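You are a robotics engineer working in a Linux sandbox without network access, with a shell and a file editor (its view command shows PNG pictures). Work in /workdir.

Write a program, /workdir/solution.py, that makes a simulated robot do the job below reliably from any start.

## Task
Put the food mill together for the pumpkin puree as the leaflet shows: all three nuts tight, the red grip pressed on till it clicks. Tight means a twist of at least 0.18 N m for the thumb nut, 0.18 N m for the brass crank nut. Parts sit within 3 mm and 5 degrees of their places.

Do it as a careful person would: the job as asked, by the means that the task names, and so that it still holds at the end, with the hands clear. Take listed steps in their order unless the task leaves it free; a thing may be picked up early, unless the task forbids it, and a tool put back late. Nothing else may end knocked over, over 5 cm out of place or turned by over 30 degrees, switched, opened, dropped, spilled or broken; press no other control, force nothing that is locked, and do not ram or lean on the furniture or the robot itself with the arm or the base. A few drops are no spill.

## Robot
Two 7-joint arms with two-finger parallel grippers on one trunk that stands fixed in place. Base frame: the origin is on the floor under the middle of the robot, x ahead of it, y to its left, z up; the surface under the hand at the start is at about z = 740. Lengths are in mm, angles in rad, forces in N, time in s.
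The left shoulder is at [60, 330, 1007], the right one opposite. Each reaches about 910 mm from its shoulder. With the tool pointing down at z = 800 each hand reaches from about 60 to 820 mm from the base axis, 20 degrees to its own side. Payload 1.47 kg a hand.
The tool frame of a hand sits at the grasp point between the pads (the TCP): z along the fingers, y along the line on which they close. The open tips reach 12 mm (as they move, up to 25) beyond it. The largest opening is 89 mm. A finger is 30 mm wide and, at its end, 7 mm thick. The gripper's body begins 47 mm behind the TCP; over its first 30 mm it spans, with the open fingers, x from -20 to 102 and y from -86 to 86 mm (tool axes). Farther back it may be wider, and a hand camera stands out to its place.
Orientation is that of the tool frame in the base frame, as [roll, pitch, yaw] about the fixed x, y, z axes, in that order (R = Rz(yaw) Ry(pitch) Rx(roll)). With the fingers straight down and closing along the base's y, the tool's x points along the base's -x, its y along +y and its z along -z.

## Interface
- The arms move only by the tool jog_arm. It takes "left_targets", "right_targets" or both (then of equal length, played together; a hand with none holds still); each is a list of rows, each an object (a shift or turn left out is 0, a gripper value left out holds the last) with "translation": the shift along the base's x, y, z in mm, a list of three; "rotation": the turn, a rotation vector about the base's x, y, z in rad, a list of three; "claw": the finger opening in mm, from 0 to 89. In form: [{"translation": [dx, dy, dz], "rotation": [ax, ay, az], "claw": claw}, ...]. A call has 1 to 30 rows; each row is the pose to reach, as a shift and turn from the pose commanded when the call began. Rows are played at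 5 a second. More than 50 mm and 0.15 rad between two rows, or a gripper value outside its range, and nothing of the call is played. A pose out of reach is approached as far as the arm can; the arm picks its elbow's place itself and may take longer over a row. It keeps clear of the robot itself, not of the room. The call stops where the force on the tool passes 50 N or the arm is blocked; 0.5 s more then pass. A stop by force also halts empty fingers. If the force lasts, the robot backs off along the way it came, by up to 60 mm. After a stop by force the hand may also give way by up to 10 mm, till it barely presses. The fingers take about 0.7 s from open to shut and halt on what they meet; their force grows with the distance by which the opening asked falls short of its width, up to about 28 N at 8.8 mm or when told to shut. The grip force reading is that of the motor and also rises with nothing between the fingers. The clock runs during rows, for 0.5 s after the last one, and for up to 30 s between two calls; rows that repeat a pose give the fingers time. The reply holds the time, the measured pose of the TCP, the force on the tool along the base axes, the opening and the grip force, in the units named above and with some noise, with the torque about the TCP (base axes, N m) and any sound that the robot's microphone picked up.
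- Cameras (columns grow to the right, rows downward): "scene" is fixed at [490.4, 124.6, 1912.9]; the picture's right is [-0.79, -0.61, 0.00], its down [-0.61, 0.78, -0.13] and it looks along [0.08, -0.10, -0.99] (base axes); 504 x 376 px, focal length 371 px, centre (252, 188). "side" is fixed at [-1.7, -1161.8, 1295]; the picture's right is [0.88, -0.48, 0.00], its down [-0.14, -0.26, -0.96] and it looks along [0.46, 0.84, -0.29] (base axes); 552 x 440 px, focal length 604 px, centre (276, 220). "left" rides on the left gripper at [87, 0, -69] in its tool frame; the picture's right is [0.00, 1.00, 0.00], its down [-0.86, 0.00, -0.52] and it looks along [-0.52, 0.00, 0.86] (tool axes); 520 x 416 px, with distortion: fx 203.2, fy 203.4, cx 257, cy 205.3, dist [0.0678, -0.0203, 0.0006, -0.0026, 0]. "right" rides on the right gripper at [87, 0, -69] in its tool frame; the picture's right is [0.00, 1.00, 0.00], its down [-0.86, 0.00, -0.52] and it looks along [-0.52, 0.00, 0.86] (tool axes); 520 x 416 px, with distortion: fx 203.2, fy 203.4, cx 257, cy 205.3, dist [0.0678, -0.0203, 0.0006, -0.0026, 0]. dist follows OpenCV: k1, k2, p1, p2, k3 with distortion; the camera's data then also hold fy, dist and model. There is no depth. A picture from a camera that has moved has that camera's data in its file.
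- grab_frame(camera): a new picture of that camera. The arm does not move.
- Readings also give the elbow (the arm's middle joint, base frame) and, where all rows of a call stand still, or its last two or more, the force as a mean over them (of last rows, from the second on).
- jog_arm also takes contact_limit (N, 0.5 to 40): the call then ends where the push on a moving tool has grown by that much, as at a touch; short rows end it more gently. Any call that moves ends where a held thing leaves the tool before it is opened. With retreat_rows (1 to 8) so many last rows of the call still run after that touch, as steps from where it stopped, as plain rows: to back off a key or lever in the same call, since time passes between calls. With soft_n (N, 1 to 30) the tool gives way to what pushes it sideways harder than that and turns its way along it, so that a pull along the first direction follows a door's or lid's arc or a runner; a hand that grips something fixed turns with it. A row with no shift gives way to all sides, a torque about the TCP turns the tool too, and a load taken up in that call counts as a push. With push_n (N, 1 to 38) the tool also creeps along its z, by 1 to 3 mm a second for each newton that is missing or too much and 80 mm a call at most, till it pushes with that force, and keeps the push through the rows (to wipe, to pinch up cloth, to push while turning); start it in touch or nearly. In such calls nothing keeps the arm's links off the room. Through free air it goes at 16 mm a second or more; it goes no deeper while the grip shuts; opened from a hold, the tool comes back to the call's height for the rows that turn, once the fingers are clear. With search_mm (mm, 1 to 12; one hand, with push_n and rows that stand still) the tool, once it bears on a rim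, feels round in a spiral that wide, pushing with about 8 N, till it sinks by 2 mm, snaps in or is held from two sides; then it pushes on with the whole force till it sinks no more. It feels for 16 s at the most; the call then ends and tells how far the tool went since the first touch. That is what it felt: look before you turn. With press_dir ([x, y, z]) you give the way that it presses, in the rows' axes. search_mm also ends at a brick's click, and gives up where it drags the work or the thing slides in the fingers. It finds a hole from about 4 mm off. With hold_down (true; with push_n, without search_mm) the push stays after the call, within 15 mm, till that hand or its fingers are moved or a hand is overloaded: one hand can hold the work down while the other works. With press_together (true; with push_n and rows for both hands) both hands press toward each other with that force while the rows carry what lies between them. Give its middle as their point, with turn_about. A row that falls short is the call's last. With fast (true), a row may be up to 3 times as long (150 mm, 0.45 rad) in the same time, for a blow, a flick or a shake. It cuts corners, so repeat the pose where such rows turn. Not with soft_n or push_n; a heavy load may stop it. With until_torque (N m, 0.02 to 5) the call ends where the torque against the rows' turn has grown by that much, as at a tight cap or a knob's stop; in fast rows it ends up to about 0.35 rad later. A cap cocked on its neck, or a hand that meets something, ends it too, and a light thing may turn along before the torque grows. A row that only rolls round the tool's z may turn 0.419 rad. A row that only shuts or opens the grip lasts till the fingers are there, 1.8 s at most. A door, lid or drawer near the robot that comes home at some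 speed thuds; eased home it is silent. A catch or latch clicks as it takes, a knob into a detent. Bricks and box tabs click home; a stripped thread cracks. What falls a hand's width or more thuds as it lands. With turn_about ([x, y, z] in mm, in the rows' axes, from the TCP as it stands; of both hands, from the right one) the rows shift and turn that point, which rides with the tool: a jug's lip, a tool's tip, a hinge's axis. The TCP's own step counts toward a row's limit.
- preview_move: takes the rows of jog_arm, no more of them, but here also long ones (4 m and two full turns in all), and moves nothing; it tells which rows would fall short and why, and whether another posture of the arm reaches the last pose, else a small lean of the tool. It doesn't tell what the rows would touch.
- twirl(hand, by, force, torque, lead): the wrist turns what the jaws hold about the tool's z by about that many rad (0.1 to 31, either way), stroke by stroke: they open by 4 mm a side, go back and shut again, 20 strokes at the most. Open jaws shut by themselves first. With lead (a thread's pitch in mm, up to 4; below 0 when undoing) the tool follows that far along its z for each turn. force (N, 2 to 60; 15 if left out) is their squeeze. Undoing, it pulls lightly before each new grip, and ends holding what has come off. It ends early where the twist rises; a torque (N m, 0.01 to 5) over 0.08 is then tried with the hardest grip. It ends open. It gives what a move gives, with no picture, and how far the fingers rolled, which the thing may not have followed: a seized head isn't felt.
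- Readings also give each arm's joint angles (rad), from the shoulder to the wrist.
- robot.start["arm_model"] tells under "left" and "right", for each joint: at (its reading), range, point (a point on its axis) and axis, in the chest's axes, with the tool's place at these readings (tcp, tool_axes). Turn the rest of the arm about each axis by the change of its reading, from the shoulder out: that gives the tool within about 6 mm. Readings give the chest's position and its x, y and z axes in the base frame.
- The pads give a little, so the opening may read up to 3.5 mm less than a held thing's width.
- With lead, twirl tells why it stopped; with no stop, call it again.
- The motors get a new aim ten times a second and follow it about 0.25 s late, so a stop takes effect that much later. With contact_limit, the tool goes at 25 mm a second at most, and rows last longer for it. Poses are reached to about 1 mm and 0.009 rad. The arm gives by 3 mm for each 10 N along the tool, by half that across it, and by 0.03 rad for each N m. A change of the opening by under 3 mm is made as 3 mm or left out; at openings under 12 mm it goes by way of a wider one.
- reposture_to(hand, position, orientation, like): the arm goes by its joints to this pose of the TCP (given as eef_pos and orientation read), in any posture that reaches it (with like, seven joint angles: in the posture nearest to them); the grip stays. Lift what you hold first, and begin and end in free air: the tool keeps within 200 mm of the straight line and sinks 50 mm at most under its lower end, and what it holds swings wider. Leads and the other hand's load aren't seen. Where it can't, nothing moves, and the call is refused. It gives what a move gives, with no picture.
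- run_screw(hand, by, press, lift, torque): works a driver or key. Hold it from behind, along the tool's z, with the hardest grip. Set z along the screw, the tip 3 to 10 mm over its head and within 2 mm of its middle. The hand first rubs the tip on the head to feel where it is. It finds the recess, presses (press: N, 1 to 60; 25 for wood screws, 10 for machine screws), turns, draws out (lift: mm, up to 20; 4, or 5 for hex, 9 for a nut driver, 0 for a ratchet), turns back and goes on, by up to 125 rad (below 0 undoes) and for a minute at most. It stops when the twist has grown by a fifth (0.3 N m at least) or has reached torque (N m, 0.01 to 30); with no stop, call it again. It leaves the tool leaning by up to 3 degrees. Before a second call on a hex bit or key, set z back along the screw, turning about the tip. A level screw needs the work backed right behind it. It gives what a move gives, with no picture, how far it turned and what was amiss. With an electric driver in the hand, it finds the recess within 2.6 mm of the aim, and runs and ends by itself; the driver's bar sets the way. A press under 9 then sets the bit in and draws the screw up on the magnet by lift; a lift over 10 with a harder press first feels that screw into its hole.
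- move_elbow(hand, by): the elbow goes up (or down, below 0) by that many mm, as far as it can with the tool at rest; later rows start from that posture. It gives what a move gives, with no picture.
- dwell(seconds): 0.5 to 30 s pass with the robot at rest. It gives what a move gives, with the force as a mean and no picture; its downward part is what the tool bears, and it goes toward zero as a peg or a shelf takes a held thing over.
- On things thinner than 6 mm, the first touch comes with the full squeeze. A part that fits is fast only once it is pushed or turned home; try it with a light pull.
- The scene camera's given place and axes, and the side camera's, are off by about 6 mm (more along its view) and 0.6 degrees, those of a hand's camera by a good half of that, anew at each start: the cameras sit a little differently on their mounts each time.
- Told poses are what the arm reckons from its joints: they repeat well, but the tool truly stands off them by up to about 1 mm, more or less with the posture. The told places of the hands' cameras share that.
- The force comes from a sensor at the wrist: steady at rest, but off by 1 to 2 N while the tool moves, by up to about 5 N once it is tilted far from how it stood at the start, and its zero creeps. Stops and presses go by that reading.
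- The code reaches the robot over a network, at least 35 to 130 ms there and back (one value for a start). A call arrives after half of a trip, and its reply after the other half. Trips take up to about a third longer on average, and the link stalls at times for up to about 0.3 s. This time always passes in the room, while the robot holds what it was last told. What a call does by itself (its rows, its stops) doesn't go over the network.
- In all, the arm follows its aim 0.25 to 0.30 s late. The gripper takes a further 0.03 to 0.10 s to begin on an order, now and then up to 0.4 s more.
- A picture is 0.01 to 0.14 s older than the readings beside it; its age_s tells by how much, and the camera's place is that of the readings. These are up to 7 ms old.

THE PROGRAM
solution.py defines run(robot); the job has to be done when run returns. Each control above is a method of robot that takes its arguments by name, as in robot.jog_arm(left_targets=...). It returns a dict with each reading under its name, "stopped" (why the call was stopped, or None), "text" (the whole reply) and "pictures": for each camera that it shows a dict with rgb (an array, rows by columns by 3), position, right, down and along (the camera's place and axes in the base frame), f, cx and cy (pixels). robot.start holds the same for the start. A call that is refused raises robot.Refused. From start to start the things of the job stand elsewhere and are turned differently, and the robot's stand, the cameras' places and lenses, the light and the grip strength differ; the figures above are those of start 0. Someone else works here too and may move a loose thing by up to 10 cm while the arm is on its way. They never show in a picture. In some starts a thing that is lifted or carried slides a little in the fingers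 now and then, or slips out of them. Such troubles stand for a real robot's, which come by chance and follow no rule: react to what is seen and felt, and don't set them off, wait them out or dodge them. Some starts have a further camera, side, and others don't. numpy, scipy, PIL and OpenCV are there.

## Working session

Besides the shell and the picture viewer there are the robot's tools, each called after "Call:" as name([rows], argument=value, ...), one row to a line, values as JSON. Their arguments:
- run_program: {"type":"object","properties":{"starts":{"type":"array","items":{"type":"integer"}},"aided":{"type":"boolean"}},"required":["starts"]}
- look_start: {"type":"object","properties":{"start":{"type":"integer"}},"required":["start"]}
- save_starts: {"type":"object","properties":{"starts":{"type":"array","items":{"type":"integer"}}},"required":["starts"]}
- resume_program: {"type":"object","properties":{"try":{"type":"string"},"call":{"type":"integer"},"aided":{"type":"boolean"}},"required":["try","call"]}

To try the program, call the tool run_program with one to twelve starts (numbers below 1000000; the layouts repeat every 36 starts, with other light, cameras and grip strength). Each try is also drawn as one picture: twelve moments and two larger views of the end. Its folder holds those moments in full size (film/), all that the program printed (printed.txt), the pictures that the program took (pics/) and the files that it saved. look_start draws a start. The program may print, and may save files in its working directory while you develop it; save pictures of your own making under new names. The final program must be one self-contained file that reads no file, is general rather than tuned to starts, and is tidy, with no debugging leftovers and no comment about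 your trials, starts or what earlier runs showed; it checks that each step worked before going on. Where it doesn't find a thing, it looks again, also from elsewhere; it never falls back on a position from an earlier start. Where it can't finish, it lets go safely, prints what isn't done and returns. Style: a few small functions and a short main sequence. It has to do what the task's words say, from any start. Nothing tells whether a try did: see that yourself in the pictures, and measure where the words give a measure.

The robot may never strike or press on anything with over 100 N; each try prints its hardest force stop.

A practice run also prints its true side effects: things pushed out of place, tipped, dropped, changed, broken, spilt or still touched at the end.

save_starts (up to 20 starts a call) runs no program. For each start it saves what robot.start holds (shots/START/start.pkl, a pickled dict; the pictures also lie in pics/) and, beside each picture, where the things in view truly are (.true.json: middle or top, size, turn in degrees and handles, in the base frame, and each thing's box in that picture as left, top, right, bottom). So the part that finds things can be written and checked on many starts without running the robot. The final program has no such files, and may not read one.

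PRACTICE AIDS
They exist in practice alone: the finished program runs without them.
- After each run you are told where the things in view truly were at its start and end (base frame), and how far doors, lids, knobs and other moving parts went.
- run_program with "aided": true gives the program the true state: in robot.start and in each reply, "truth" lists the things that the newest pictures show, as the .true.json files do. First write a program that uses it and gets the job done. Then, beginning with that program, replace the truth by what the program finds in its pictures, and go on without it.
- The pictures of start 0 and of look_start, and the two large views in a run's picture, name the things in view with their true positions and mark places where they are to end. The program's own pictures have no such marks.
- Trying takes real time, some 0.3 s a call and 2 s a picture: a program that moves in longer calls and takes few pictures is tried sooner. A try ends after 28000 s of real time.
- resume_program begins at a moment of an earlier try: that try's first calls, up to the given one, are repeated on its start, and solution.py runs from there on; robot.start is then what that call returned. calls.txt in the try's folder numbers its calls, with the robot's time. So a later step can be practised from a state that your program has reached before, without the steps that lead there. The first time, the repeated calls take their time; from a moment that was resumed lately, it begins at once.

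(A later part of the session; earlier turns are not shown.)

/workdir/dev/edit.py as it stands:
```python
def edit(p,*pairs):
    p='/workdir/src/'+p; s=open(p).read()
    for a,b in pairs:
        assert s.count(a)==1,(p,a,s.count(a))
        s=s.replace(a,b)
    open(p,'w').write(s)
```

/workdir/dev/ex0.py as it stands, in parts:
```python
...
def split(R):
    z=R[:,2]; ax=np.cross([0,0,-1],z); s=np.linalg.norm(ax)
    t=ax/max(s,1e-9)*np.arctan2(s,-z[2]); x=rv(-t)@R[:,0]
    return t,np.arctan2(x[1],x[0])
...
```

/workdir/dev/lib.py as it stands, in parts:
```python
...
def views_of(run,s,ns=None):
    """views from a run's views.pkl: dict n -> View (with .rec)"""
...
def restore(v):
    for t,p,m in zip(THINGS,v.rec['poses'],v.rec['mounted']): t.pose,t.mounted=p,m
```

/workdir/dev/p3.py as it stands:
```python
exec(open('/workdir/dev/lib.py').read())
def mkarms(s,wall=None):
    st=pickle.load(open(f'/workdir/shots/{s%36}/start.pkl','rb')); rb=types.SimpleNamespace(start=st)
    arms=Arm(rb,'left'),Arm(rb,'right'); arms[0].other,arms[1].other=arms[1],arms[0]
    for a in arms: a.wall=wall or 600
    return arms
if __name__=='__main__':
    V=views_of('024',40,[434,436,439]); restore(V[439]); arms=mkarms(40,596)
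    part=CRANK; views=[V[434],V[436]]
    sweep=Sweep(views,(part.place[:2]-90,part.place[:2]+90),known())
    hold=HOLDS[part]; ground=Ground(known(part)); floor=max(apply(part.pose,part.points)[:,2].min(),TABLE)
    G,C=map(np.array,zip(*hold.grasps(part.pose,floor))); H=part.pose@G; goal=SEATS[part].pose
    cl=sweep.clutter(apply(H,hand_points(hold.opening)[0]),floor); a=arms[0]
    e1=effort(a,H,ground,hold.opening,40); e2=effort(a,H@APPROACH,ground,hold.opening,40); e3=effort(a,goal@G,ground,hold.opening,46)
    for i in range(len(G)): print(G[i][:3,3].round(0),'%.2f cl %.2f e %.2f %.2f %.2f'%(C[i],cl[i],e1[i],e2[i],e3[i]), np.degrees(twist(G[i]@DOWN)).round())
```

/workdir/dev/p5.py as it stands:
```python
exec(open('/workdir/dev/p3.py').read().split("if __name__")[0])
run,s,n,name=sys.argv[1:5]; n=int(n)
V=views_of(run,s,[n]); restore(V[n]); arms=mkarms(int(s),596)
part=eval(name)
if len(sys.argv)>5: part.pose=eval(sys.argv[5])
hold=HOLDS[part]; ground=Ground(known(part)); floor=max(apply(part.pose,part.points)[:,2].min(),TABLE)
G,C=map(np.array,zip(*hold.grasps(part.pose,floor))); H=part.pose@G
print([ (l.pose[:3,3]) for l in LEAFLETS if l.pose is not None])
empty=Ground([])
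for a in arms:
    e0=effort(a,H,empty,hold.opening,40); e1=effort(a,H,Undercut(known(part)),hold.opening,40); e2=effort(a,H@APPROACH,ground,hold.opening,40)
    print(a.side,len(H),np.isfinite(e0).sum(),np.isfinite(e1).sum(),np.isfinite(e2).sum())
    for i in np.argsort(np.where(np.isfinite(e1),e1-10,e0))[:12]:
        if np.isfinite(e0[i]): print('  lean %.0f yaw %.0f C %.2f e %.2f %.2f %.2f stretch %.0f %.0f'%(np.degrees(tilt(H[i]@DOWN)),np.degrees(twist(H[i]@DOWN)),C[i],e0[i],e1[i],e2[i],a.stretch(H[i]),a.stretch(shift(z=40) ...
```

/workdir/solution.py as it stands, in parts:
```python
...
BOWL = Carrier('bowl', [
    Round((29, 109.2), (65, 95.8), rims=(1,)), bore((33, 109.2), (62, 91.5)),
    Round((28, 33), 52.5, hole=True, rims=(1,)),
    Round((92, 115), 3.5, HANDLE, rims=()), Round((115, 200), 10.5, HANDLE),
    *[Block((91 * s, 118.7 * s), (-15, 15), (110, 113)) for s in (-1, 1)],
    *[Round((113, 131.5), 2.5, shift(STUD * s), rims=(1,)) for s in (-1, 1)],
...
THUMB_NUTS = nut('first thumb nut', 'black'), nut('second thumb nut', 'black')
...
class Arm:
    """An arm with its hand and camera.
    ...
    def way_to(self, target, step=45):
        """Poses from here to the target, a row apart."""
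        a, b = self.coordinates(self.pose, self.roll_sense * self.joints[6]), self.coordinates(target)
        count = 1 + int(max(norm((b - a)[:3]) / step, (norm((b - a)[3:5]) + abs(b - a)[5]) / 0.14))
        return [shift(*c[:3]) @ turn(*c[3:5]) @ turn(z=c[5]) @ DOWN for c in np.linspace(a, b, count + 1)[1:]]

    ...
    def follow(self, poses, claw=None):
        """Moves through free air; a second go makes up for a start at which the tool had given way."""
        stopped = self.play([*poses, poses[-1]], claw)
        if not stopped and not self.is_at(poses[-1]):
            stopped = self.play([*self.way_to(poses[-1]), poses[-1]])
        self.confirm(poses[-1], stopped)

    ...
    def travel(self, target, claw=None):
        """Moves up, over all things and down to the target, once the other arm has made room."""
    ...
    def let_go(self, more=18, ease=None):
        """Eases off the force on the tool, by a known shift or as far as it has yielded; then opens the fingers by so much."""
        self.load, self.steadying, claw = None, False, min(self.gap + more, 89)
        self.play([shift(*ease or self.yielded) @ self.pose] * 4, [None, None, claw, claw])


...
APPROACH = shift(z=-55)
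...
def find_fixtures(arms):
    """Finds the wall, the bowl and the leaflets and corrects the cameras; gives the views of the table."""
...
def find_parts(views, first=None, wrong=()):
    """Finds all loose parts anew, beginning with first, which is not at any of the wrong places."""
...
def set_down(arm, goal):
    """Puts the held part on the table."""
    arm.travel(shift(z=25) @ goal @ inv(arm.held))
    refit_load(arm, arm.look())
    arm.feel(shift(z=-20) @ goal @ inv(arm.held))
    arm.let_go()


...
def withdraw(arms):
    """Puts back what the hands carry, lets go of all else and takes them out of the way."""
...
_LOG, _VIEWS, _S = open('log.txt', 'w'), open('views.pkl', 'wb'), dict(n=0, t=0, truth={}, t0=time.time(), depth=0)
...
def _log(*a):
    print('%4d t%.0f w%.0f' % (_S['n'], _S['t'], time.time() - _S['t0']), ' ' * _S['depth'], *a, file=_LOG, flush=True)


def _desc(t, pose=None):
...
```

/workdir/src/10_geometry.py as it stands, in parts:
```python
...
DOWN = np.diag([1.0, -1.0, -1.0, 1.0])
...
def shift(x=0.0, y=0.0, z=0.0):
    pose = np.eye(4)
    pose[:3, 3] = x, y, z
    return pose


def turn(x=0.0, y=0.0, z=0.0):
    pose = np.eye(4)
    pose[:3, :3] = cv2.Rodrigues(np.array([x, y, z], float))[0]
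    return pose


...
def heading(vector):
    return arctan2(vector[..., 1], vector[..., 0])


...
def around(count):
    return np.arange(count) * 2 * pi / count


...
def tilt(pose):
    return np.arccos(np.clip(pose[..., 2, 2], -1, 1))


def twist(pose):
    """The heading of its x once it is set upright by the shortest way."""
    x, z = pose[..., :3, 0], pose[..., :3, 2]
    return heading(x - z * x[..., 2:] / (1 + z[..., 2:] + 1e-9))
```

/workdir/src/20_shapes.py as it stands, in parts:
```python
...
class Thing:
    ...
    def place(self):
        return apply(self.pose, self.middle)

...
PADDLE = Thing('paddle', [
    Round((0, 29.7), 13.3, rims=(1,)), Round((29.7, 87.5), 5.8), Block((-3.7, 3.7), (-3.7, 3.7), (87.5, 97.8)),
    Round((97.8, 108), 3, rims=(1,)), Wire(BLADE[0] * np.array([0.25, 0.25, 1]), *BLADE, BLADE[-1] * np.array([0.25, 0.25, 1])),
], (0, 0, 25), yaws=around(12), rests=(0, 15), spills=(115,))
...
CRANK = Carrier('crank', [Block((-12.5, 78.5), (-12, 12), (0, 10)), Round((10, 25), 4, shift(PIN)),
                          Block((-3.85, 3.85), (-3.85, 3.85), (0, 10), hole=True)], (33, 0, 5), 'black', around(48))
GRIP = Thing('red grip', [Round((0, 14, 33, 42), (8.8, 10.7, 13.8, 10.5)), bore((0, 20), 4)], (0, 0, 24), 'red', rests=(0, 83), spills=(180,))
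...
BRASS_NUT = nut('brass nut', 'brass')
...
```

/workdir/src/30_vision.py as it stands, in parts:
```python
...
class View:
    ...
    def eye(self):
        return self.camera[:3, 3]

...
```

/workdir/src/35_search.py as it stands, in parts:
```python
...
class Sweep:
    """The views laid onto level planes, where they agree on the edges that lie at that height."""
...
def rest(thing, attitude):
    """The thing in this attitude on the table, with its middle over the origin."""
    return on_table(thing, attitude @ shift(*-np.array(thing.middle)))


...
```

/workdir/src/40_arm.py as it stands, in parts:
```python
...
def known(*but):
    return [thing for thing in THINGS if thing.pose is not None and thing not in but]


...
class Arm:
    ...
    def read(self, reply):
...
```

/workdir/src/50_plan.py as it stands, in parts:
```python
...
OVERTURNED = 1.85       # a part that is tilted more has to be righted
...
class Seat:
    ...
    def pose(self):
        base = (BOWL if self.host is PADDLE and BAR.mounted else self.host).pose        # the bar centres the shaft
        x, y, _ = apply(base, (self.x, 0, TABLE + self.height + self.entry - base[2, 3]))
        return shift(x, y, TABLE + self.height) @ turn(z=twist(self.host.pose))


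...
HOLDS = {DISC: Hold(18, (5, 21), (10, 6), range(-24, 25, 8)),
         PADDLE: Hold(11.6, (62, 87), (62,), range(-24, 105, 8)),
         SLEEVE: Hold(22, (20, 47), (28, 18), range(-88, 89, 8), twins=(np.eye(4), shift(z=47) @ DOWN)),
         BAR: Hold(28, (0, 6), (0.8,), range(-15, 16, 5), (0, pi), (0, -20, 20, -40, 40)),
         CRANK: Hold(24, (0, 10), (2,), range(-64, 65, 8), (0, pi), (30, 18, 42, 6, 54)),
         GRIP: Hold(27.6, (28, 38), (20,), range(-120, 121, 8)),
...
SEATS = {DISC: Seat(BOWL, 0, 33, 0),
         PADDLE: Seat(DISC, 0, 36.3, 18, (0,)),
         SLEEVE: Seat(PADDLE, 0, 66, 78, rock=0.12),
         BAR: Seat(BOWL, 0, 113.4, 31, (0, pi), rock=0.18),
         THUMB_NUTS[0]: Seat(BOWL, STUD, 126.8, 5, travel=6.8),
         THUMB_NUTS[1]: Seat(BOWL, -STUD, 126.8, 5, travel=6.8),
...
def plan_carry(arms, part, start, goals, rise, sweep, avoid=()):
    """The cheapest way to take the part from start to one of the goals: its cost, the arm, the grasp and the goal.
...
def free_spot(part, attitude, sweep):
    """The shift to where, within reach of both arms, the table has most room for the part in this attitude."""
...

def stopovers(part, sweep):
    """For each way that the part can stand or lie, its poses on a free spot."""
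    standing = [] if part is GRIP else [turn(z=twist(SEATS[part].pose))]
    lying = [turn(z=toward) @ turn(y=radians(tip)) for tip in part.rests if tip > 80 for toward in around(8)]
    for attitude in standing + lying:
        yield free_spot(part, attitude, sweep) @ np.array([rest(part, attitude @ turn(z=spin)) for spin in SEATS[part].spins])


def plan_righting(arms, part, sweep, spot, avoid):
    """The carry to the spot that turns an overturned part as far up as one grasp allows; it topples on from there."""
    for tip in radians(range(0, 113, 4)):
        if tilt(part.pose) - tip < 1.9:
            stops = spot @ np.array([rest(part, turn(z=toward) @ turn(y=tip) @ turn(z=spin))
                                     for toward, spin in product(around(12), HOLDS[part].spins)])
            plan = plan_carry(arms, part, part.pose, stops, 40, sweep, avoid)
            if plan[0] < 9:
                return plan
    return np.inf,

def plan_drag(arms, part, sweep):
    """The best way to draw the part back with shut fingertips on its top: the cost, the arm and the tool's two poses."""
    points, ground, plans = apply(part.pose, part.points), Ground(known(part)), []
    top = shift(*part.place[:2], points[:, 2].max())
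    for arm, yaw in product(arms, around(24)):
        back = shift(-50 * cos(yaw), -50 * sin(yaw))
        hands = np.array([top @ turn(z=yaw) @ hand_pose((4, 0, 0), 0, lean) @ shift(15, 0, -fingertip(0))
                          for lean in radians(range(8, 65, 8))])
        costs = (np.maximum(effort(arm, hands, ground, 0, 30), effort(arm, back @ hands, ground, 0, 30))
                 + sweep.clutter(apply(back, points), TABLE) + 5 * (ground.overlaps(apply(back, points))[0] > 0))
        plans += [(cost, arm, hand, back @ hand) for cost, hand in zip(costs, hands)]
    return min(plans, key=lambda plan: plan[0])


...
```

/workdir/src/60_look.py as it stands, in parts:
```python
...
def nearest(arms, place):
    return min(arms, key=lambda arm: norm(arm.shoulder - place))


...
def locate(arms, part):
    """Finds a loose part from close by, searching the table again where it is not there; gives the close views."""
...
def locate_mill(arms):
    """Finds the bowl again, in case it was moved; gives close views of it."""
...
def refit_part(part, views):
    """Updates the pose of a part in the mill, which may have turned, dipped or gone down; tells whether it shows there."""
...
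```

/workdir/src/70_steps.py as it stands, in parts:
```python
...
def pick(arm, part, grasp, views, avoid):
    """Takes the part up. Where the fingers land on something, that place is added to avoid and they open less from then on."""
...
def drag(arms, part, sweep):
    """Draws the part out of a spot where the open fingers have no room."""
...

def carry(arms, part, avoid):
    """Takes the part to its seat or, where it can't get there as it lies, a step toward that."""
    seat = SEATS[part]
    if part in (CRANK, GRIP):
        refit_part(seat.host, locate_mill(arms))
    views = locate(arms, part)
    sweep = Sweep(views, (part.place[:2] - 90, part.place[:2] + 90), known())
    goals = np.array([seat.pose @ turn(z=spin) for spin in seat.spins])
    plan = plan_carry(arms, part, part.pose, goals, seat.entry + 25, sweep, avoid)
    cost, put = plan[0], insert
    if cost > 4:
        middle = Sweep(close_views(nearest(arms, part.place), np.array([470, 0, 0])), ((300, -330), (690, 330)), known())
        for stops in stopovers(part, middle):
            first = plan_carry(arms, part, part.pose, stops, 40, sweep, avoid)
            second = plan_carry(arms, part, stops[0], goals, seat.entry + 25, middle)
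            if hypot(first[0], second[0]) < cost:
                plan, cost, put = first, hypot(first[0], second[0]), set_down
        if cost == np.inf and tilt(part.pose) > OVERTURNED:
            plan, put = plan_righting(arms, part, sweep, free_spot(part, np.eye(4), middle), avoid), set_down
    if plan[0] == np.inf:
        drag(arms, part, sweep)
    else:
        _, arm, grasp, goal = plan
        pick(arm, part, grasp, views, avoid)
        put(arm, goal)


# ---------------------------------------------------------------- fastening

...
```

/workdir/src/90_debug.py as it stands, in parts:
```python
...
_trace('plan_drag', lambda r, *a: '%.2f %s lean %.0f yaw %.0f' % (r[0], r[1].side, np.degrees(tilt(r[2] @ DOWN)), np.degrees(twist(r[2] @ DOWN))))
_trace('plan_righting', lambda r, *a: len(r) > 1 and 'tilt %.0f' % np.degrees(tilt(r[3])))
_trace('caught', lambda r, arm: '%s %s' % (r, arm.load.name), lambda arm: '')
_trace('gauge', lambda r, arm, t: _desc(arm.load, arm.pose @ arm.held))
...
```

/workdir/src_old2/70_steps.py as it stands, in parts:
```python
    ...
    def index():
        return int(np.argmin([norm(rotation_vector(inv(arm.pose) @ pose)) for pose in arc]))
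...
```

```bash
cd /workdir; export OMP_NUM_THREADS=1; python3 - <<'E'
exec(open('dev/edit.py').read())
s=open('src/50_plan.py').read()
a=s.index('def stopovers'); b=s.index('def plan_drag')
s=s[:a]+'''def stopovers(part, sweep):
    """For each way that the part can be put down, its poses on a free spot."""
    standing = [] if part is GRIP else [turn(z=twist(SEATS[part].pose))]
    lying = ([shift(*-part.pose[:3, 3]) @ part.pose] if tilt(part.pose) > OVERTURNED
             else [turn(y=radians(tip)) for tip in part.rests if tip > 80])
    for attitude in standing + [turn(z=toward) @ way for way in lying for toward in around(8)]:
        yield free_spot(part, attitude, sweep) @ np.array([rest(part, attitude @ turn(z=spin)) for spin in SEATS[part].spins])


def rightings(part, sweep):
    """Poses on a free spot that one grasp can give an overturned part, and from which it topples to a usual rest."""
    lean = turn(y=radians({CRANK: 70, PADDLE: 16}.get(part, 100)))
    return free_spot(part, np.eye(4), sweep) @ np.array([rest(part, turn(z=toward) @ lean @ turn(z=spin))
                                                         for toward, spin in product(around(12), HOLDS[part].spins)])


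'''+s[b:]
open('src/50_plan.py','w').write(s)
s=open('src/70_steps.py').read()
a=s.index('def carry'); b=s.index('# ---------------------------------------------------------------- fastening')
s=s[:a]+'''def next_carry(arms, part, sweep, avoid):
    """Plans a carry to the part's seat or, where that is too awkward, a step toward it; gives the plan and how it ends."""
    seat, overturned = SEATS[part], tilt(part.pose) > OVERTURNED
    goals, rise = np.array([seat.pose @ turn(z=spin) for spin in seat.spins]), seat.entry + 25
    plan, put = plan_carry(arms, part, part.pose, goals, rise, sweep, avoid), insert
    if plan[0] > 4:
        middle = Sweep(close_views(nearest(arms, part.place), np.array([470, 0, 0])), ((300, -330), (690, 330)), known())
        if overturned:
            goals = rightings(part, middle)
            plan, put = plan_carry(arms, part, part.pose, goals, rise, sweep, avoid), set_down
        cost = plan[0]
        for stops in stopovers(part, middle):
            first = plan_carry(arms, part, part.pose, stops, 40, sweep, avoid)
            both = hypot(first[0], plan_carry(arms, part, stops[0], goals, rise, middle)[0]) if first[0] < cost else cost
            if both < cost:
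                plan, cost, put = first, both, set_down
    return plan, put


def carry(arms, part, avoid):
    """Finds the part and takes it to its seat, or a step toward that."""
    if part in (CRANK, GRIP):
        refit_part(SEATS[part].host, locate_mill(arms))
    views = locate(arms, part)
    sweep = Sweep(views, (part.place[:2] - 90, part.place[:2] + 90), known())
    plan, put = next_carry(arms, part, sweep, avoid)
    if plan[0] == np.inf:
        drag(arms, part, sweep)
    else:
        _, arm, grasp, goal = plan
        pick(arm, part, grasp, views, avoid)
        put(arm, goal)


'''+s[b:]
open('src/70_steps.py','w').write(s)
edit('90_debug.py',("\n_trace('plan_righting', lambda r, *a: len(r) > 1 and 'tilt %.0f' % np.degrees(tilt(r[3])))","\n_trace('next_carry', lambda r, *a: len(r[0]) > 1 and '%s %.2f tilt %.0f' % (r[1] is insert, r[0][0], np.degrees(tilt(r[0][3]))))"))
E
cat > dev/f2.py <<'E'
exec(open('/workdir/dev/p3.py').read().split("if __name__")[0])
def d(plan,part):
    if len(plan)<2: return 'none'
    return '%.2f %s lean %.0f>%.0f x-z %.2f>%.2f tilt %.0f toward %.0f at %s'%(plan[0],plan[1].side,*[np.degrees(tilt(p@plan[2]@DOWN)) for p in (part.pose,plan[3])],*[(p@plan[2])[2,0] for p in (part.pose,plan[3])],np.degrees(tilt(plan[3])),np.degrees(heading(plan[3][:3,2])),plan[3][:2,3].round())
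V=views_of('030',47,[479,481,446,448,450,452,457,459,461,463]); restore(V[481]); arms=mkarms(47,596)
sweep=Sweep(list(V.values()),((300,-300),(900,500)),known())
close_views=lambda *a: list(V.values())
CRANK.pose=None
for part,tip,yaws in (CRANK,169,range(0,360,90)),(BRASS_NUT,180,[0]),(GRIP,180,[0]),(PADDLE,115,range(0,360,180)):
  for xy in (774,312),(520,300):
    for yaw in yaws:
        old=part.pose; m=part.mounted; part.mounted=False
        if part is GRIP: CRANK.pose=SEATS[CRANK].pose
        part.pose=shift(*xy)@rest(part,turn(z=radians(yaw))@turn(y=radians(tip)))
        t=time.time(); print(part.name,xy,yaw,end=' ')
        for k in range(3):
            plan,put=next_carry(arms,part,sweep,[]); print('|',d(plan,part),end=' ')
            if len(plan)<2 or tilt(plan[3])<OVERTURNED: break
            part.pose=plan[3]
        print('%.0fs'%(time.time()-t),flush=True); part.pose=old; part.mounted=m
E
python3 dev/f2.py
```

```text
crank (774, 312) 0 | 1.72 left lean 11>11 x-z 0.19>0.19 tilt 169 toward 90 at [465.  31.] | 3.99 left lean 53>46 x-z 0.80>-0.72 tilt 70 toward 0 at [449.   0.] 9s
crank (774, 312) 90 | none 2s
crank (774, 312) 180 | 4.16 left lean 53>46 x-z 0.80>-0.72 tilt 70 toward 0 at [449.   0.] 3s
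crank (774, 312) 270 | none 2s
crank (520, 300) 0 | 1.31 left lean 11>11 x-z 0.19>0.19 tilt 169 toward 90 at [465.  31.] | 3.99 left lean 53>46 x-z 0.80>-0.72 tilt 70 toward 0 at [449.   0.] 7s
crank (520, 300) 90 | 1.38 left lean 3>3 x-z -0.05>-0.05 tilt 169 toward 90 at [465.  31.] | 3.99 left lean 53>46 x-z 0.80>-0.72 tilt 70 toward 0 at [449.   0.] 6s
crank (520, 300) 180 | 1.30 left lean 3>3 x-z -0.05>-0.05 tilt 169 toward 90 at [465.  31.] | 3.99 left lean 53>46 x-z 0.80>-0.72 tilt 70 toward 0 at [449.   0.] 5s
crank (520, 300) 270 | 4.16 left lean 53>46 x-z 0.80>-0.72 tilt 70 toward 0 at [449.   0.] 3s
brass nut (774, 312) 0 | 3.63 left lean 60>24 x-z 0.87>-0.33 tilt 100 toward -120 at [469.   8.] 38s
brass nut (520, 300) 0 | 3.79 left lean 56>28 x-z 0.83>-0.39 tilt 100 toward -120 at [469.   8.] 47s
red grip (774, 312) 0 | 3.32 left lean 60>24 x-z 0.87>-0.33 tilt 100 toward -90 at [465.  24.] 29s
red grip (520, 300) 0 | 3.29 left lean 56>28 x-z 0.83>-0.39 tilt 100 toward -90 at [465.  24.] 22s
paddle (774, 312) 0 | 2.39 left lean 41>41 x-z 0.66>0.66 tilt 115 toward -135 at [481.  31.] | 0.88 left lean 21>21 x-z 0.26>0.26 tilt 115 toward 180 at [488.  -0.] | 3.62 left lean 27>72 x-z -0.45>0.95 tilt 16 toward 30 at [459.  -3.] 13s
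paddle (774, 312) 180 | 1.26 left lean 21>21 x-z 0.26>0.26 tilt 115 toward 180 at [488.  -0.] | 3.62 left lean 27>72 x-z -0.45>0.95 tilt 16 toward 30 at [459.  -3.] 10s
paddle (520, 300) 0 | 3.62 left lean 27>72 x-z -0.45>0.95 tilt 16 toward 30 at [459.  -3.] 4s
paddle (520, 300) 180 | 0.78 left lean 21>21 x-z 0.26>0.26 tilt 115 toward 180 at [488.  -0.] | 3.62 left lean 27>72 x-z -0.45>0.95 tilt 16 toward 30 at [459.  -3.] 9s
```

```bash
cd /workdir; export OMP_NUM_THREADS=1; python3 dev/p5.py 030 47 481 CRANK 'shift(774,312)@rest(CRANK,turn(z=pi/2)@turn(y=radians(169)))'; grep -n "plan_carry\|pick" runs/030_start47/log.txt | tail -22 | cut -c1-160
```

```text
[array([776.97, -82.64, 741.5 ]), array([ 778.94, -659.16,  741.5 ])]
left 90 30 30 0
  lean 5 yaw -90 C 1.21 e 0.41 0.41 inf stretch 639 642
  lean 5 yaw -90 C 1.16 e 0.42 0.42 inf stretch 639 642
  lean 3 yaw 90 C 0.87 e 0.42 0.42 inf stretch 639 642
  lean 3 yaw 90 C 0.83 e 0.42 0.42 inf stretch 639 642
  lean 5 yaw -90 C 1.11 e 0.43 0.43 inf stretch 639 642
  lean 3 yaw 90 C 0.78 e 0.43 0.43 inf stretch 639 643
  lean 5 yaw -90 C 1.16 e 0.44 0.44 inf stretch 639 643
  lean 3 yaw 90 C 0.83 e 0.44 0.44 inf stretch 640 643
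  lean 5 yaw -90 C 1.21 e 0.46 0.46 inf stretch 640 643
  lean 3 yaw -90 C 0.83 e 0.47 0.47 inf stretch 639 642
  lean 3 yaw -90 C 0.87 e 0.48 0.48 inf stretch 639 642
  lean 3 yaw -90 C 0.78 e 0.48 0.48 inf stretch 639 643
right 90 0 0 0
209: 123 t230 w528    = pick m0.73 gap 27.9 cross bar [680.2 336.9 756.3] y155.7 t0.0 ERR [ 0.2  0.9 -1.7] (y-24 t0)
251: 145 t262 w615    = plan_carry 1.26 right lean 8>8 yaw 9>15 goal [ 617.2 -169.6  866.8]
252: 145 t262 w615    > pick first thumb nut
258: 150 t273 w629    = pick m0.68 gap 25.5 first thumb nut [ 801.5 -338.4  747.5] y-5.6 t0.0 ERR [0.5 1.6 0.5] (y-70 t0)
416: 276 t448 w1004    = plan_carry 0.89 right lean 0>0 yaw -22>28 goal [621.1  38.4 866.8]
417: 276 t448 w1004    > pick second thumb nut
424: 282 t462 w1020    = pick m0.68 gap 24.0 second thumb nut [ 469.1 -173.5  747.5] y-7.3 t0.0 ERR [0.1 0.5 0.5] (y41 t0)
607: 432 t680 w1434    = plan_carry 1.77 left lean 0>0 yaw 20>91 goal [613.8 -64.3 863.5]
608: 432 t680 w1434    > pick crank
615: 438 t692 w1450    = pick m0.63 gap 24.0 crank [734.1 211.1 752.5] y-159.6 t0.0 ERR [0.1 0.1 0.5] (y-160 t0)
674: 481 t755 w1552    = plan_carry 1.61 left lean 12>0 yaw 84>-90 goal [613.4 -64.8 863.5]
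675: 481 t755 w1552    > pick crank
681: 486 t765 w1564    = pick m0.49 gap 24.9 crank [774.3 314.7 762.4] y84.3 t13.2 ERR [ 0.3  2.7 16.4] (y-96 t169)
844: 600 t953 w1912    = plan_carry 1.65 left lean 11>0 yaw 85>-74 goal [612.3 -65.4 863.5]
845: 600 t953 w1912    > pick crank
851: 605 t964 w1924    = pick m0.48 gap 24.3 crank [775.6 315.1 762.1] y84.7 t12.5 ERR [ 0.6  3.1 16.1] (y-96 t169)
937: 667 t1054 w2055    = plan_carry 1.70 left lean 11>0 yaw 84>-72 goal [612.4 -65.1 863.5]
938: 667 t1054 w2055    > pick crank
944: 672 t1065 w2066    = pick m0.44 gap 24.3 crank [777.7 314.9 762.9] y84.2 t13.4 ERR [ 0.7  2.9 16.9] (y-96 t169)
1032: 742 t1162 w2206    = plan_carry none
1037: 746 t1169 w2214    = plan_carry none
1038: 746 t1169 w2214    = plan_carry 1.65 right lean 0>0 yaw 108>108 goal [611.5 -66.1 863.5]
```

```bash
cd /workdir; export OMP_NUM_THREADS=1; cat build.sh; cat > dev/test_main.py <<'E'


# ================================================================ recovery test
_MAXFAIL = 12


def insert(arm, goal):
    _log('WOULD INSERT', _desc(arm.load, arm.origin))
    _S['ok'] = True
    set_down(arm, arm.origin)


def _overturn(arms, part):
    views = locate(arms, part)
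    sweep = Sweep(views, (part.place[:2] - 90, part.place[:2] + 90), known())
    middle = Sweep(close_views(nearest(arms, part.place), np.array([470, 0, 0])), ((300, -330), (690, 330)), known())
    spot = shift(z=85) @ free_spot(part, np.eye(4), middle)
    for tip in range(160 if part is not PADDLE else 100, 70, -10):
        goals = spot @ np.array([rest(part, turn(z=t) @ turn(y=radians(tip)) @ turn(z=s)) for t, s in product(around(6), HOLDS[part].spins[::max(1, len(HOLDS[part].spins) // 12)])])
        plan = plan_carry(arms, part, part.pose, goals, 20, sweep)
        if plan[0] < 7:
            _, arm, grasp, goal = plan
            pick(arm, part, grasp, views, [])
            arm.travel(goal @ inv(arm.held))
            arm.let_go(40)
            arm.follow(arm.way_to(arm.pose @ APPROACH, 15))
            _log('DROPPED', part.name, tip)
            part.pose, part.fallen = None, True
            return
    _log('NO DROP', part.name)


def _run(robot):
    global refit_part
    arms = left, right = Arm(robot, 'left'), Arm(robot, 'right')
    left.other, right.other = right, left
    find_parts(find_fixtures(arms))
    for seat in SEATS.values():
        seat.host = BOWL
    refit_part = lambda *a: True
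    far = [n for n in THUMB_NUTS if n.pose is not None and n.place[0] > 885]
    for part in far or (CRANK, BRASS_NUT, PADDLE):
        _S['ok'], avoid = False, []
        try:
            if not far:
                _overturn(arms, part)
        except Failed as e:
            withdraw(arms)
        for _ in range(5):
            try:
                carry(arms, part, avoid)
            except Failed as e:
                withdraw(arms)
            if _S['ok']:
                break
        _log('RESULT', part.name, _S['ok'])
        print(part.name, _S['ok'])
    withdraw(arms)
E
./build.sh; cat dev/test_main.py >> solution.py; python3 -c "import solution"
```

```text
#!/bin/bash
cd /workdir
join() { first=1; for f in "$@"; do [ $first = 1 ] || printf '\n\n'; first=0; sed -e :a -e '/^\n*$/{$d;N;ba' -e '}' $f; done; }
if [ "$1" = clean ]; then join src/[1-8]*.py > solution.py; else join src/[1-9]*.py > solution.py; fi
python3 -m py_compile solution.py && wc -l solution.py; python3 -m pyflakes solution.py 2>/dev/null
1971 solution.py
```

Call:
run_program(starts=[62,47,49,50], aided=true)

```text
start 62: the program ran to its end; ended at 163 s after 80 calls; force stops 0; side effects: none; picture: runs/032_start62/film.png
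truly, at the start (base frame, mm): food mill bowl middle [677.0, 15.0, 806.0], turned -90.0 degrees; sieve disc middle [511.0, 151.0, 750.0], turned -94.0 degrees; mill paddle middle [541.0, -249.0, 802.0], turned -116.0 degrees; bearing sleeve middle [754.0, -181.0, 771.0], turned -68.0 degrees; cross bar middle [665.0, 375.0, 758.0], turned 0.0 degrees; mill crank middle [683.0, 437.0, 752.0], turned 27.0 degrees; thumb nut middle [535.0, -50.0, 747.0], turned 177.0 degrees; thumb nut middle [896.0, -331.0, 747.0], turned 28.0 degrees; brass crank nut middle [698.0, -224.0, 755.0], turned 142.0 degrees; crank grip middle [672.0, 212.0, 753.0], turned -167.0 degrees
truly, at the end (base frame, mm): food mill bowl middle [677.0, 15.0, 806.0], turned -90.0 degrees; sieve disc middle [511.0, 151.0, 750.0], turned -94.0 degrees; mill paddle middle [541.0, -249.0, 802.0], turned -116.0 degrees; bearing sleeve middle [754.0, -181.0, 771.0], turned -68.0 degrees; cross bar middle [665.0, 375.0, 758.0], turned 0.0 degrees; mill crank middle [683.0, 437.0, 752.0], turned 27.0 degrees; thumb nut middle [535.0, -50.0, 747.0], turned 177.0 degrees; thumb nut middle [861.0, -340.0, 747.0], turned 29.0 degrees; brass crank nut middle [698.0, -224.0, 755.0], turned 142.0 degrees; crank grip middle [672.0, 212.0, 753.0], turned -167.0 degrees
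second thumb nut True

start 47: the program ran to its end; ended at 641 s after 303 calls; force stops 0; side effects: none; picture: runs/032_start47/film.png
truly, at the start (base frame, mm): food mill bowl middle [628.0, -38.0, 806.0], turned -89.0 degrees; sieve disc middle [545.0, 155.0, 750.0], turned -90.0 degrees; mill paddle middle [584.0, -306.0, 802.0], turned -53.0 degrees; bearing sleeve middle [394.0, -130.0, 763.0], turned 88.0 degrees; cross bar middle [680.0, 336.0, 758.0], turned -24.0 degrees; mill crank middle [734.0, 211.0, 752.0], turned -160.0 degrees; thumb nut middle [469.0, -174.0, 747.0], turned 41.0 degrees; thumb nut middle [801.0, -340.0, 747.0], turned -70.0 degrees; brass crank nut middle [698.0, -313.0, 755.0], turned 95.0 degrees; crank grip middle [421.0, 215.0, 753.0], turned 8.0 degrees; mill parts board middle [617.0, -284.0, 750.0], turned -88.0 degrees; clear panel cover middle [605.0, -445.0, 768.0], turned 0.0 degrees
truly, at the end (base frame, mm): food mill bowl middle [628.0, -38.0, 806.0], turned -89.0 degrees; sieve disc middle [545.0, 155.0, 750.0], turned -90.0 degrees; mill paddle middle [479.0, -70.0, 794.0], turned 83.0 degrees; bearing sleeve middle [394.0, -130.0, 763.0], turned 88.0 degrees; cross bar middle [680.0, 336.0, 758.0], turned -24.0 degrees; mill crank middle [430.0, 79.0, 752.0], turned 134.0 degrees; thumb nut middle [469.0, -174.0, 747.0], turned 41.0 degrees; thumb nut middle [801.0, -340.0, 747.0], turned -70.0 degrees; brass crank nut middle [698.0, -313.0, 755.0], turned 94.0 degrees; crank grip middle [421.0, 215.0, 753.0], turned 8.0 degrees; clear panel cover middle [603.0, -446.0, 768.0], turned 0.0 degrees; mill parts board middle [617.0, -284.0, 750.0], turned -88.0 degrees
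crank True
brass nut True
paddle True

start 49: the program ran to its end; ended at 161 s after 85 calls; force stops 0; side effects: none; picture: runs/032_start49/film.png
truly, at the start (base frame, mm): food mill bowl middle [627.0, 14.0, 806.0], turned -90.0 degrees; sieve disc middle [663.0, 227.0, 750.0], turned -75.0 degrees; mill paddle middle [470.0, -242.0, 802.0], turned -146.0 degrees; bearing sleeve middle [584.0, -269.0, 771.0], turned -48.0 degrees; cross bar middle [726.0, 412.0, 758.0], turned -2.0 degrees; mill crank middle [526.0, 419.0, 752.0], turned -179.0 degrees; thumb nut middle [705.0, -199.0, 755.0], turned 146.0 degrees; thumb nut middle [792.0, -250.0, 747.0], turned 93.0 degrees; brass crank nut middle [894.0, -245.0, 747.0], turned 118.0 degrees; crank grip middle [463.0, 139.0, 753.0], turned 128.0 degrees; mill parts board middle [579.0, -230.0, 750.0], turned -98.0 degrees; clear panel cover middle [605.0, -395.0, 768.0], turned 0.0 degrees
truly, at the end (base frame, mm): food mill bowl middle [627.0, 14.0, 806.0], turned -90.0 degrees; sieve disc middle [663.0, 227.0, 750.0], turned -75.0 degrees; mill paddle middle [470.0, -242.0, 802.0], turned -146.0 degrees; bearing sleeve middle [584.0, -269.0, 771.0], turned -48.0 degrees; cross bar middle [726.0, 412.0, 758.0], turned -2.0 degrees; mill crank middle [526.0, 419.0, 752.0], turned -179.0 degrees; thumb nut middle [705.0, -199.0, 755.0], turned 146.0 degrees; thumb nut middle [792.0, -250.0, 747.0], turned 93.0 degrees; brass crank nut middle [894.0, -245.0, 747.0], turned 118.0 degrees; crank grip middle [463.0, 139.0, 753.0], turned 128.0 degrees; ribbed rest middle [725.0, 387.0, 747.0], turned -92.0 degrees; clear panel cover middle [605.0, -395.0, 768.0], turned 0.0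 degrees; mill parts board middle [579.0, -230.0, 750.0], turned -98.0 degrees
CRASH     ~~~~~~~~~~~~^^^^^^^^^^^^^^^^^^^^^^^^^^
  File "solution.py", line 847, in confirm
    raise Failed(f'the {self.side} hand fell short ({stopped or "out of reach"})')
<run_path>.Failed: the left hand fell short (stopped (left hand): the arm was blocked; the commanded pose is now the measured one)

start 50: the program ran to its end; ended at 1496 s after 712 calls; force stops 0; side effects: none; picture: runs/032_start50/film.png
truly, at the start (base frame, mm): food mill bowl middle [727.0, 116.0, 806.0], turned -90.0 degrees; sieve disc middle [642.0, 321.0, 750.0], turned -92.0 degrees; mill paddle middle [557.0, -166.0, 794.0], turned 73.0 degrees; bearing sleeve middle [903.0, -148.0, 763.0], turned 72.0 degrees; cross bar middle [715.0, 475.0, 758.0], turned 0.0 degrees; mill crank middle [667.0, 540.0, 752.0], turned 13.0 degrees; thumb nut middle [760.0, -162.0, 755.0], turned 89.0 degrees; thumb nut middle [547.0, 86.0, 747.0], turned 130.0 degrees; brass crank nut middle [631.0, -63.0, 755.0], turned -113.0 degrees; crank grip middle [748.0, 344.0, 753.0], turned 74.0 degrees
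truly, at the end (base frame, mm): food mill bowl middle [727.0, 116.0, 806.0], turned -90.0 degrees; sieve disc middle [642.0, 321.0, 750.0], turned -92.0 degrees; mill paddle middle [433.0, -105.0, 754.0], turned 175.0 degrees; bearing sleeve middle [903.0, -148.0, 763.0], turned 72.0 degrees; cross bar middle [715.0, 475.0, 758.0], turned 0.0 degrees; mill crank middle [386.0, 135.0, 752.0], turned -108.0 degrees; thumb nut middle [761.0, -162.0, 755.0], turned 89.0 degrees; thumb nut middle [547.0, 86.0, 747.0], turned 130.0 degrees; brass crank nut middle [629.0, -64.0, 755.0], turned -113.0 degrees; crank grip middle [748.0, 344.0, 753.0], turned 74.0 degrees
crank False
brass nut True
paddle False
```

```bash
cd /workdir; for s in 62 47 49 50; do echo "=== $s"; grep -E "DROP|WOULD|RESULT|FAILED|= settle|next_carry|plan_drag|= pick" runs/032_start$s/log.txt | cut -c1-150; done; grep -A14 "plan_drag" runs/032_start62/log.txt | cut -c1-170; grep -B12 -m1 blocked runs/032_start49/log.txt | cut -c1-220
```

```text
=== 62
  48 t103 w196    = settle second thumb nut [ 897.7 -330.4  747.5] y1.7 t0.0 ERR [1.7 0.6 0.5] (y28 t0)
  52 t110 w209   = next_carry False
  52 t110 w209    = plan_drag 2.54 right lean 56 yaw 15
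  64 t135 w240    = settle second thumb nut [ 861.9 -339.7  747.5] y-8.4 t0.0 ERR [1.9 1.3 0.5] (y28 t0)
  64 t135 w241   = next_carry True 1.81 tilt 0
  69 t146 w251   = pick m0.71 gap 23.9 second thumb nut [ 861.7 -340.   747.5] y-8.4 t0.0 ERR [1.7 1.  0.5] (y28 t0)
  69 t146 w251   WOULD INSERT second thumb nut [ 861.7 -340.   747.5] y-8.4 t0.0 ERR [1.7 1.  0.5] (y28 t0)
  76 t156 w265  RESULT second thumb nut True
=== 47
  47 t97 w186   = settle crank [734.3 211.5 752.5] y-159.6 t0.0 ERR [0.3 0.5 0.5] (y-160 t0)
  58 t116 w209  = pick m0.63 gap 24.0 crank [734.3 211.7 752.5] y-159.7 t0.0 ERR [0.3 0.7 0.5] (y-160 t0)
  64 t128 w224  DROPPED crank 140
 100 t200 w330    = settle crank [431.7  80.2 752.5] y133.4 t0.0 ERR [-0.3  0.2  0.5] (y134 t0)
 100 t200 w330   = next_carry True 1.58 tilt 0
 107 t215 w348   = pick m0.60 gap 24.0 crank [431.6  80.3 752.5] y133.3 t0.0 ERR [-0.4  0.3  0.5] (y134 t0)
 107 t215 w348   WOULD INSERT crank [431.6  80.3 752.5] y133.3 t0.0 ERR [-0.4  0.3  0.5] (y134 t0)
 114 t224 w362  RESULT crank True
 128 t242 w392   = settle brass nut [ 698.1 -311.8  754.1] y-22.2 t0.0 ERR [ 0.1  1.2 -0.9] (y95 t0)
 138 t267 w420   FAILED in pick the right hand fell short (out of reach)
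 147 t281 w437    = settle brass nut [ 698.1 -311.   752.3] y-1.2 t0.0 ERR [ 0.1  2.  -2.7] (y95 t0)
 147 t281 w437   = next_carry True 0.84 tilt 0
 152 t292 w451   = pick m0.55 gap 25.5 brass nut [ 697.9 -311.4  753.8] y-1.2 t0.0 ERR [-0.1  1.6 -1.2] (y95 t0)
 152 t292 w451   WOULD INSERT brass nut [ 697.9 -311.4  753.8] y-1.2 t0.0 ERR [-0.1  1.6 -1.2] (y95 t0)
 159 t302 w464  RESULT brass nut True
 165 t309 w478   = settle paddle [ 585.3 -303.9  799.8] y-52.3 t0.0 ERR [ 1.3  2.1 -2.2] (y-53 t0)
 174 t330 w498  = pick m0.67 gap 12.0 paddle [ 585.4 -303.9  800. ] y-52.4 t0.0 ERR [ 1.4  2.1 -2. ] (y-53 t0)
 181 t342 w514  DROPPED paddle 100
 289 t608 w920    = settle paddle [477.1 -67.9 794. ] y73.0 t0.0 ERR [-0.9  4.1  0. ] (y83 t0)
 289 t608 w921   = next_carry True 0.96 tilt 0
 296 t630 w939   = pick m0.46 gap 12.0 paddle [479.3 -69.7 794. ] y80.3 t0.0 ERR [1.3 2.3 0. ] (y83 t0)
 296 t630 w939   WOULD INSERT paddle [479.3 -69.7 794. ] y80.3 t0.0 ERR [1.3 2.3 0. ] (y83 t0)
 297 t632 w941    FAILED in set_down the paddle slipped out of the fingers
 297 t632 w941   FAILED in carry the paddle slipped out of the fingers
 301 t638 w947  RESULT paddle True
=== 49
  46 t99 w185   = settle crank [525.2 419.5 752.5] y-178.7 t0.0 ERR [-0.8  0.5  0.5] (y-179 t0)
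  59 t124 w214  = pick m0.55 gap 24.1 crank [525.3 419.6 752.5] y-178.9 t0.0 ERR [-0.7  0.6  0.5] (y-179 t0)
=== 50
  46 t96 w182   = settle crank [667.1 539.4 752.5] y12.5 t0.0 ERR [ 0.1 -0.6  0.5] (y13 t0)
  56 t117 w207  = pick m0.59 gap 23.9 crank [667.1 539.3 752.5] y12.6 t0.0 ERR [ 0.1 -0.7  0.5] (y13 t0)
  63 t132 w225  DROPPED crank 130
 204 t430 w667    FAILED in locate the crank was not found
 204 t430 w667   FAILED in carry the crank was not found
 346 t735 w1100    FAILED in locate the crank was not found
 346 t735 w1100   FAILED in carry the crank was not found
 409 t878 w1326    = settle crank [499.4  49.3 756.9] y74.5 t76.5 ERR [-3.6 -4.7  4.9] (y-108 t90)
 413 t885 w1336   = next_carry False
 413 t885 w1336    = plan_drag 0.19 left lean 8 yaw -30
 428 t910 w1374    = settle crank [457.   78.8 750.2] y-109.6 t115.7 ERR [-3.  -0.2 -1.8] (y-109 t90)
 432 t914 w1384   = next_carry False
 432 t914 w1384    = plan_drag 0.18 left lean 8 yaw -45
 501 t1064 w1626    = settle crank [429.7 110.3 752.2] y70.3 t89.8 ERR [-0.3 -0.7  0.2] (y-110 t90)
 505 t1068 w1634   = next_carry False
 505 t1068 w1634    = plan_drag 0.16 left lean 8 yaw -30
 510 t1080 w1646  RESULT crank False
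 524 t1095 w1672   = settle brass nut [629.9 -64.2 753.6] y-0.1 t0.0 ERR [-1.1 -1.2 -1.4] (y-113 t0)
 536 t1121 w1704  = pick m0.61 gap 25.7 brass nut [632.  -64.1 753.6] y-0.1 t0.0 ERR [ 1.  -1.1 -1.4] (y-113 t0)
 575 t1184 w1802    = settle brass nut [628.9 -64.6 753.2] y-7.0 t0.0 ERR [-1.1 -1.6 -1.8] (y-113 t0)
 575 t1184 w1802   = next_carry True 0.83 tilt 0
 582 t1201 w1824   = pick m0.65 gap 26.0 brass nut [629.6 -64.3 753.3] y-7.0 t0.0 ERR [-0.4 -1.3 -1.7] (y-113 t0)
 582 t1201 w1824   WOULD INSERT brass nut [629.6 -64.3 753.3] y-7.0 t0.0 ERR [-0.4 -1.3 -1.7] (y-113 t0)
 589 t1211 w1838  RESULT brass nut True
 596 t1220 w1855   = settle paddle [ 552.6 -167.   791.6] y68.8 t17.1 ERR [-2.4 -1.  -2.4] (y69 t17)
 605 t1236 w1876  = pick m0.51 gap 12.1 paddle [ 552.2 -166.9  791.7] y69.6 t17.8 ERR [-2.8 -0.9 -2.3] (y69 t17)
 611 t1248 w1896  DROPPED paddle 100
 638 t1306 w1987    = settle paddle [ 432.7 -101.8  757.2] y-178.2 t121.5 ERR [-0.3  2.2  3.2] (y175 t118)
 642 t1319 w2006   = next_carry False
 642 t1319 w2007    = plan_drag 0.21 right lean 8 yaw 30
 653 t1344 w2044    = settle paddle [ 434.  -102.3  756.6] y-173.6 t120.8 ERR [1.  1.7 2.6] (y175 t118)
 657 t1356 w2062   = next_carry False
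 657 t1356 w2062    = plan_drag 0.22 right lean 8 yaw 30
 668 t1380 w2099    = settle paddle [ 432.7 -101.9  757.2] y-177.7 t121.5 ERR [-0.3  3.1  3.2] (y175 t118)
 672 t1394 w2120   = next_carry False
 672 t1394 w2120    = plan_drag 0.21 right lean 8 yaw 30
 683 t1419 w2155    = settle paddle [ 432.8 -102.   757. ] y-177.6 t121.4 ERR [-0.2  3.   3. ] (y175 t118)
 687 t1429 w2175   = next_carry False
 687 t1429 w2175    = plan_drag 0.22 right lean 8 yaw 30
 698 t1457 w2212    = settle paddle [ 433.5 -102.4  756.7] y-174.8 t120.9 ERR [0.5 2.6 2.7] (y175 t118)
 702 t1468 w2232   = next_carry False
 702 t1468 w2232    = plan_drag 0.21 right lean 8 yaw 30
 707 t1489 w2252  RESULT paddle False
  52 t110 w209    = plan_drag 2.54 right lean 56 yaw 15
  53 t117 w214    . r rep  [ 891.  -332.7  950.8] [-179.8  -56.2   15.1] F [-0.2, -0.3, 0.3] T [0.03, 0.02, 0.05] g 88.9 q [-0.1  0.9  0.1  1.2  0.9  0.2 -1.1] Ey -340.0 
  54 t120 w217    . r 5  [ 889.8 -332.1  795.8] [179.8 -55.8  14.9] F [-0.1, 0.0, 0.1] T [0.01, -0.01, 0.03] g 0.0 q [-0.2  1.2  0.5  1.1  1.  -0.  -1.5] Ey -364.0 
  55 t122 w221    . r 13 {'contact_limit': 4} [ 890.5 -332.   781.2] [179.9 -55.7  14.9] F [-0.6, -0.4, 0.8] T [0.04, 0.05, 0.07] g 0.0 q [-0.2  1.3  0.5  1.   0.9 -0.  -
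  56 t126 w226    . r 13 {'push_n': 4} [ 843.2 -343.9  781.8] [179.7 -56.1  15.1] F [0.4, 0.7, 5.1] T [0.05, -0.08, 0.03] g 0.0 q [-0.5  1.3  0.9  1.3  0.9 -0.3 -1.8] Ey 
  57 t127 w228    . r 4  [ 841.7 -345.2  807.7] [179.8 -55.7  14.9] F [-0.1, -0.2, 0.0] T [0.04, 0.0, 0.04] g 0.0 q [-0.5  1.2  0.8  1.4  0.9 -0.2 -1.7] Ey -430.0 
  58 t128 w229    . r 2  [ 843.2 -343.2  812.5] [-180.   -56.2   14.8] F [-0.1, -0.1, 0.0] T [0.02, -0.01, 0.04] g 0.0 q [-0.5  1.2  0.9  1.4  0.9 -0.2 -1.7] Ey -430.3 
  58 t128 w229   > locate second thumb nut
  59 t129 w231    . r 3  [ 843.5 -343.9  862.7] [-179.9  -56.2   14.7] F [0.0, -0.1, 0.0] T [0.03, 0.02, 0.04] g 0.0 q [-0.4  1.   0.7  1.4  1.  -0.1 -1.6] Ey -408.7 
  60 t132 w233    . r rep  [ 749.9 -409.8  929.7] [-179.6  -41.7   -0.3] F [-0.1, 0.0, 0.1] T [0.02, 0.02, 0.03] g 0.0 q [-0.2  0.5  0.1  1.9  0.4  0.1 -0.5] Ey -354.9 
  61 t133 w234    . r 2  [ 750.1 -410.9  930.7] [179.6 -41.6   0.1] F [0.0, 0.0, -0.1] T [0.02, 0.0, 0.0] g 88.9 q [-0.1  0.5  0.1  1.9  0.4  0.1 -0.5] Ey -352.9 
  62 t133 w235    look right
  63 t135 w237    . r rep  [ 750.  -250.7  930.2] [-179.9  -41.8   -0.2] F [-0.1, -0.4, 0.0] T [0.07, -0.01, 0.06] g 88.9 q [ 0.2  0.5 -0.1  1.9 -0.4  0.1  0.5] Ey -304.1
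  64 t135 w238    look right
  64 t135 w240    = find 0.76 second thumb nut [ 861.4 -339.6  745.4] y-8.4 t7.6 ERR [ 1.4  1.4 -1.6] (y28 t0)
  70 t143 w243   look left
  70 t143 w243   = refit_load from [ 1.1  0.  51.6] moved [-0.  -0.4  0.2] [-0.2 -0.1 -0.3] crank [525.9 419.5 777.7] y-178.8 t0.3 ERR [-0.1  0.5 -0.3] (y-179 t0)
  70 t143 w243     load match 0.57/77
  71 t146 w246   . l 14 {'contact_limit': 4} [515.5 419.5 767.8] [-179.4  -56.4    0.5] F [0.2, -0.1, 1.2] T [-0.06, -0.03, 0.0] g 24.1 q [ 0.5  1.1 -0.9  2.6 -0.4 -1.5  0.7] Ey 225.1 ["stopped in row 10 (left hand): the
  72 t148 w249   . l 4  [514.5 419.6 768.6] [-179.4  -56.3    0.5] F [0.3, -0.1, 0.4] T [-0.04, 0.06, 0.01] g 42.2 q [ 0.5  1.1 -0.9  2.6 -0.4 -1.5  0.7] Ey 224.9 
  73 t150 w250   . l 5  [469.1 418.  799.5] [-179.4  -56.3    0.5] F [0.2, -0.1, 0.1] T [-0.03, 0.02, 0.02] g 42.2 q [ 0.6  1.  -1.   2.8 -0.4 -1.6  0.7] Ey 221.9 
  74 t151 w251  . l 4  [469.1 418.1 799.3] [-179.4  -56.3    0.4] F [0.1, -0.3, 0.2] T [-0.03, 0.02, 0.04] g 59.8 q [ 0.6  1.  -1.   2.8 -0.4 -1.6  0.7] Ey 221.9 
  75 t152 w253  . l 3  [468.6 418.  864.5] [-179.5  -56.3    0.5] F [0.0, -0.2, 0.1] T [-0.04, 0.0, 0.02] g 59.8 q [ 0.8  0.8 -1.3  2.9 -0.7 -1.4  0.7] Ey 214.1 
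  76 t154 w255  . l 2  [449.5 407.1 896.9] [-179.   -49.3    0.1] F [0.2, -0.2, 0.1] T [-0.04, 0.03, 0.02] g 59.8 q [ 1.1  0.7 -1.8  2.9 -1.1 -1.1  0.9] Ey 185.9 
  77 t156 w256  . l 2  [429.3 396.4 929.6] [-179.8  -42.1    0.5] F [0.3, -0.1, 0.2] T [-0.04, 0.04, 0.0] g 59.8 q [ 1.3  0.8 -2.1  2.8 -1.5 -1.1  1.3] Ey 151.0 
  78 t157 w258  . l 2  [410.2 385.2 962.4] [-179.3  -35.3    0.1] F [-0.1, -0.2, 0.3] T [-0.03, 0.01, 0.01] g 59.8 q [ 1.3  0.9 -2.2  2.6 -1.8 -1.2  1.6] Ey 128.9 
  79 t158 w259  . l 2  [388.7 374.1 994.6] [-179.6  -28.     0.1] F [0.1, -0.2, 0.1] T [-0.01, 0.02, 0.02] g 59.8 q [ 1.3  1.  -2.3  2.5 -2.  -1.4  1.7] Ey 121.0 
  80 t161 w262  . l rep  [ 482.6  273.7 1027.1] [140.9 -53.2  17.7] F [-1.1, -1.7, -0.4] T [0.02, -0.1, 0.17] g 59.8 q [ 0.8 -0.7 -1.1  2.8 -1.2 -0.2  0.8] Ey 481.8 ['the left forearm leant on something, up to 68 N', 'ha
```

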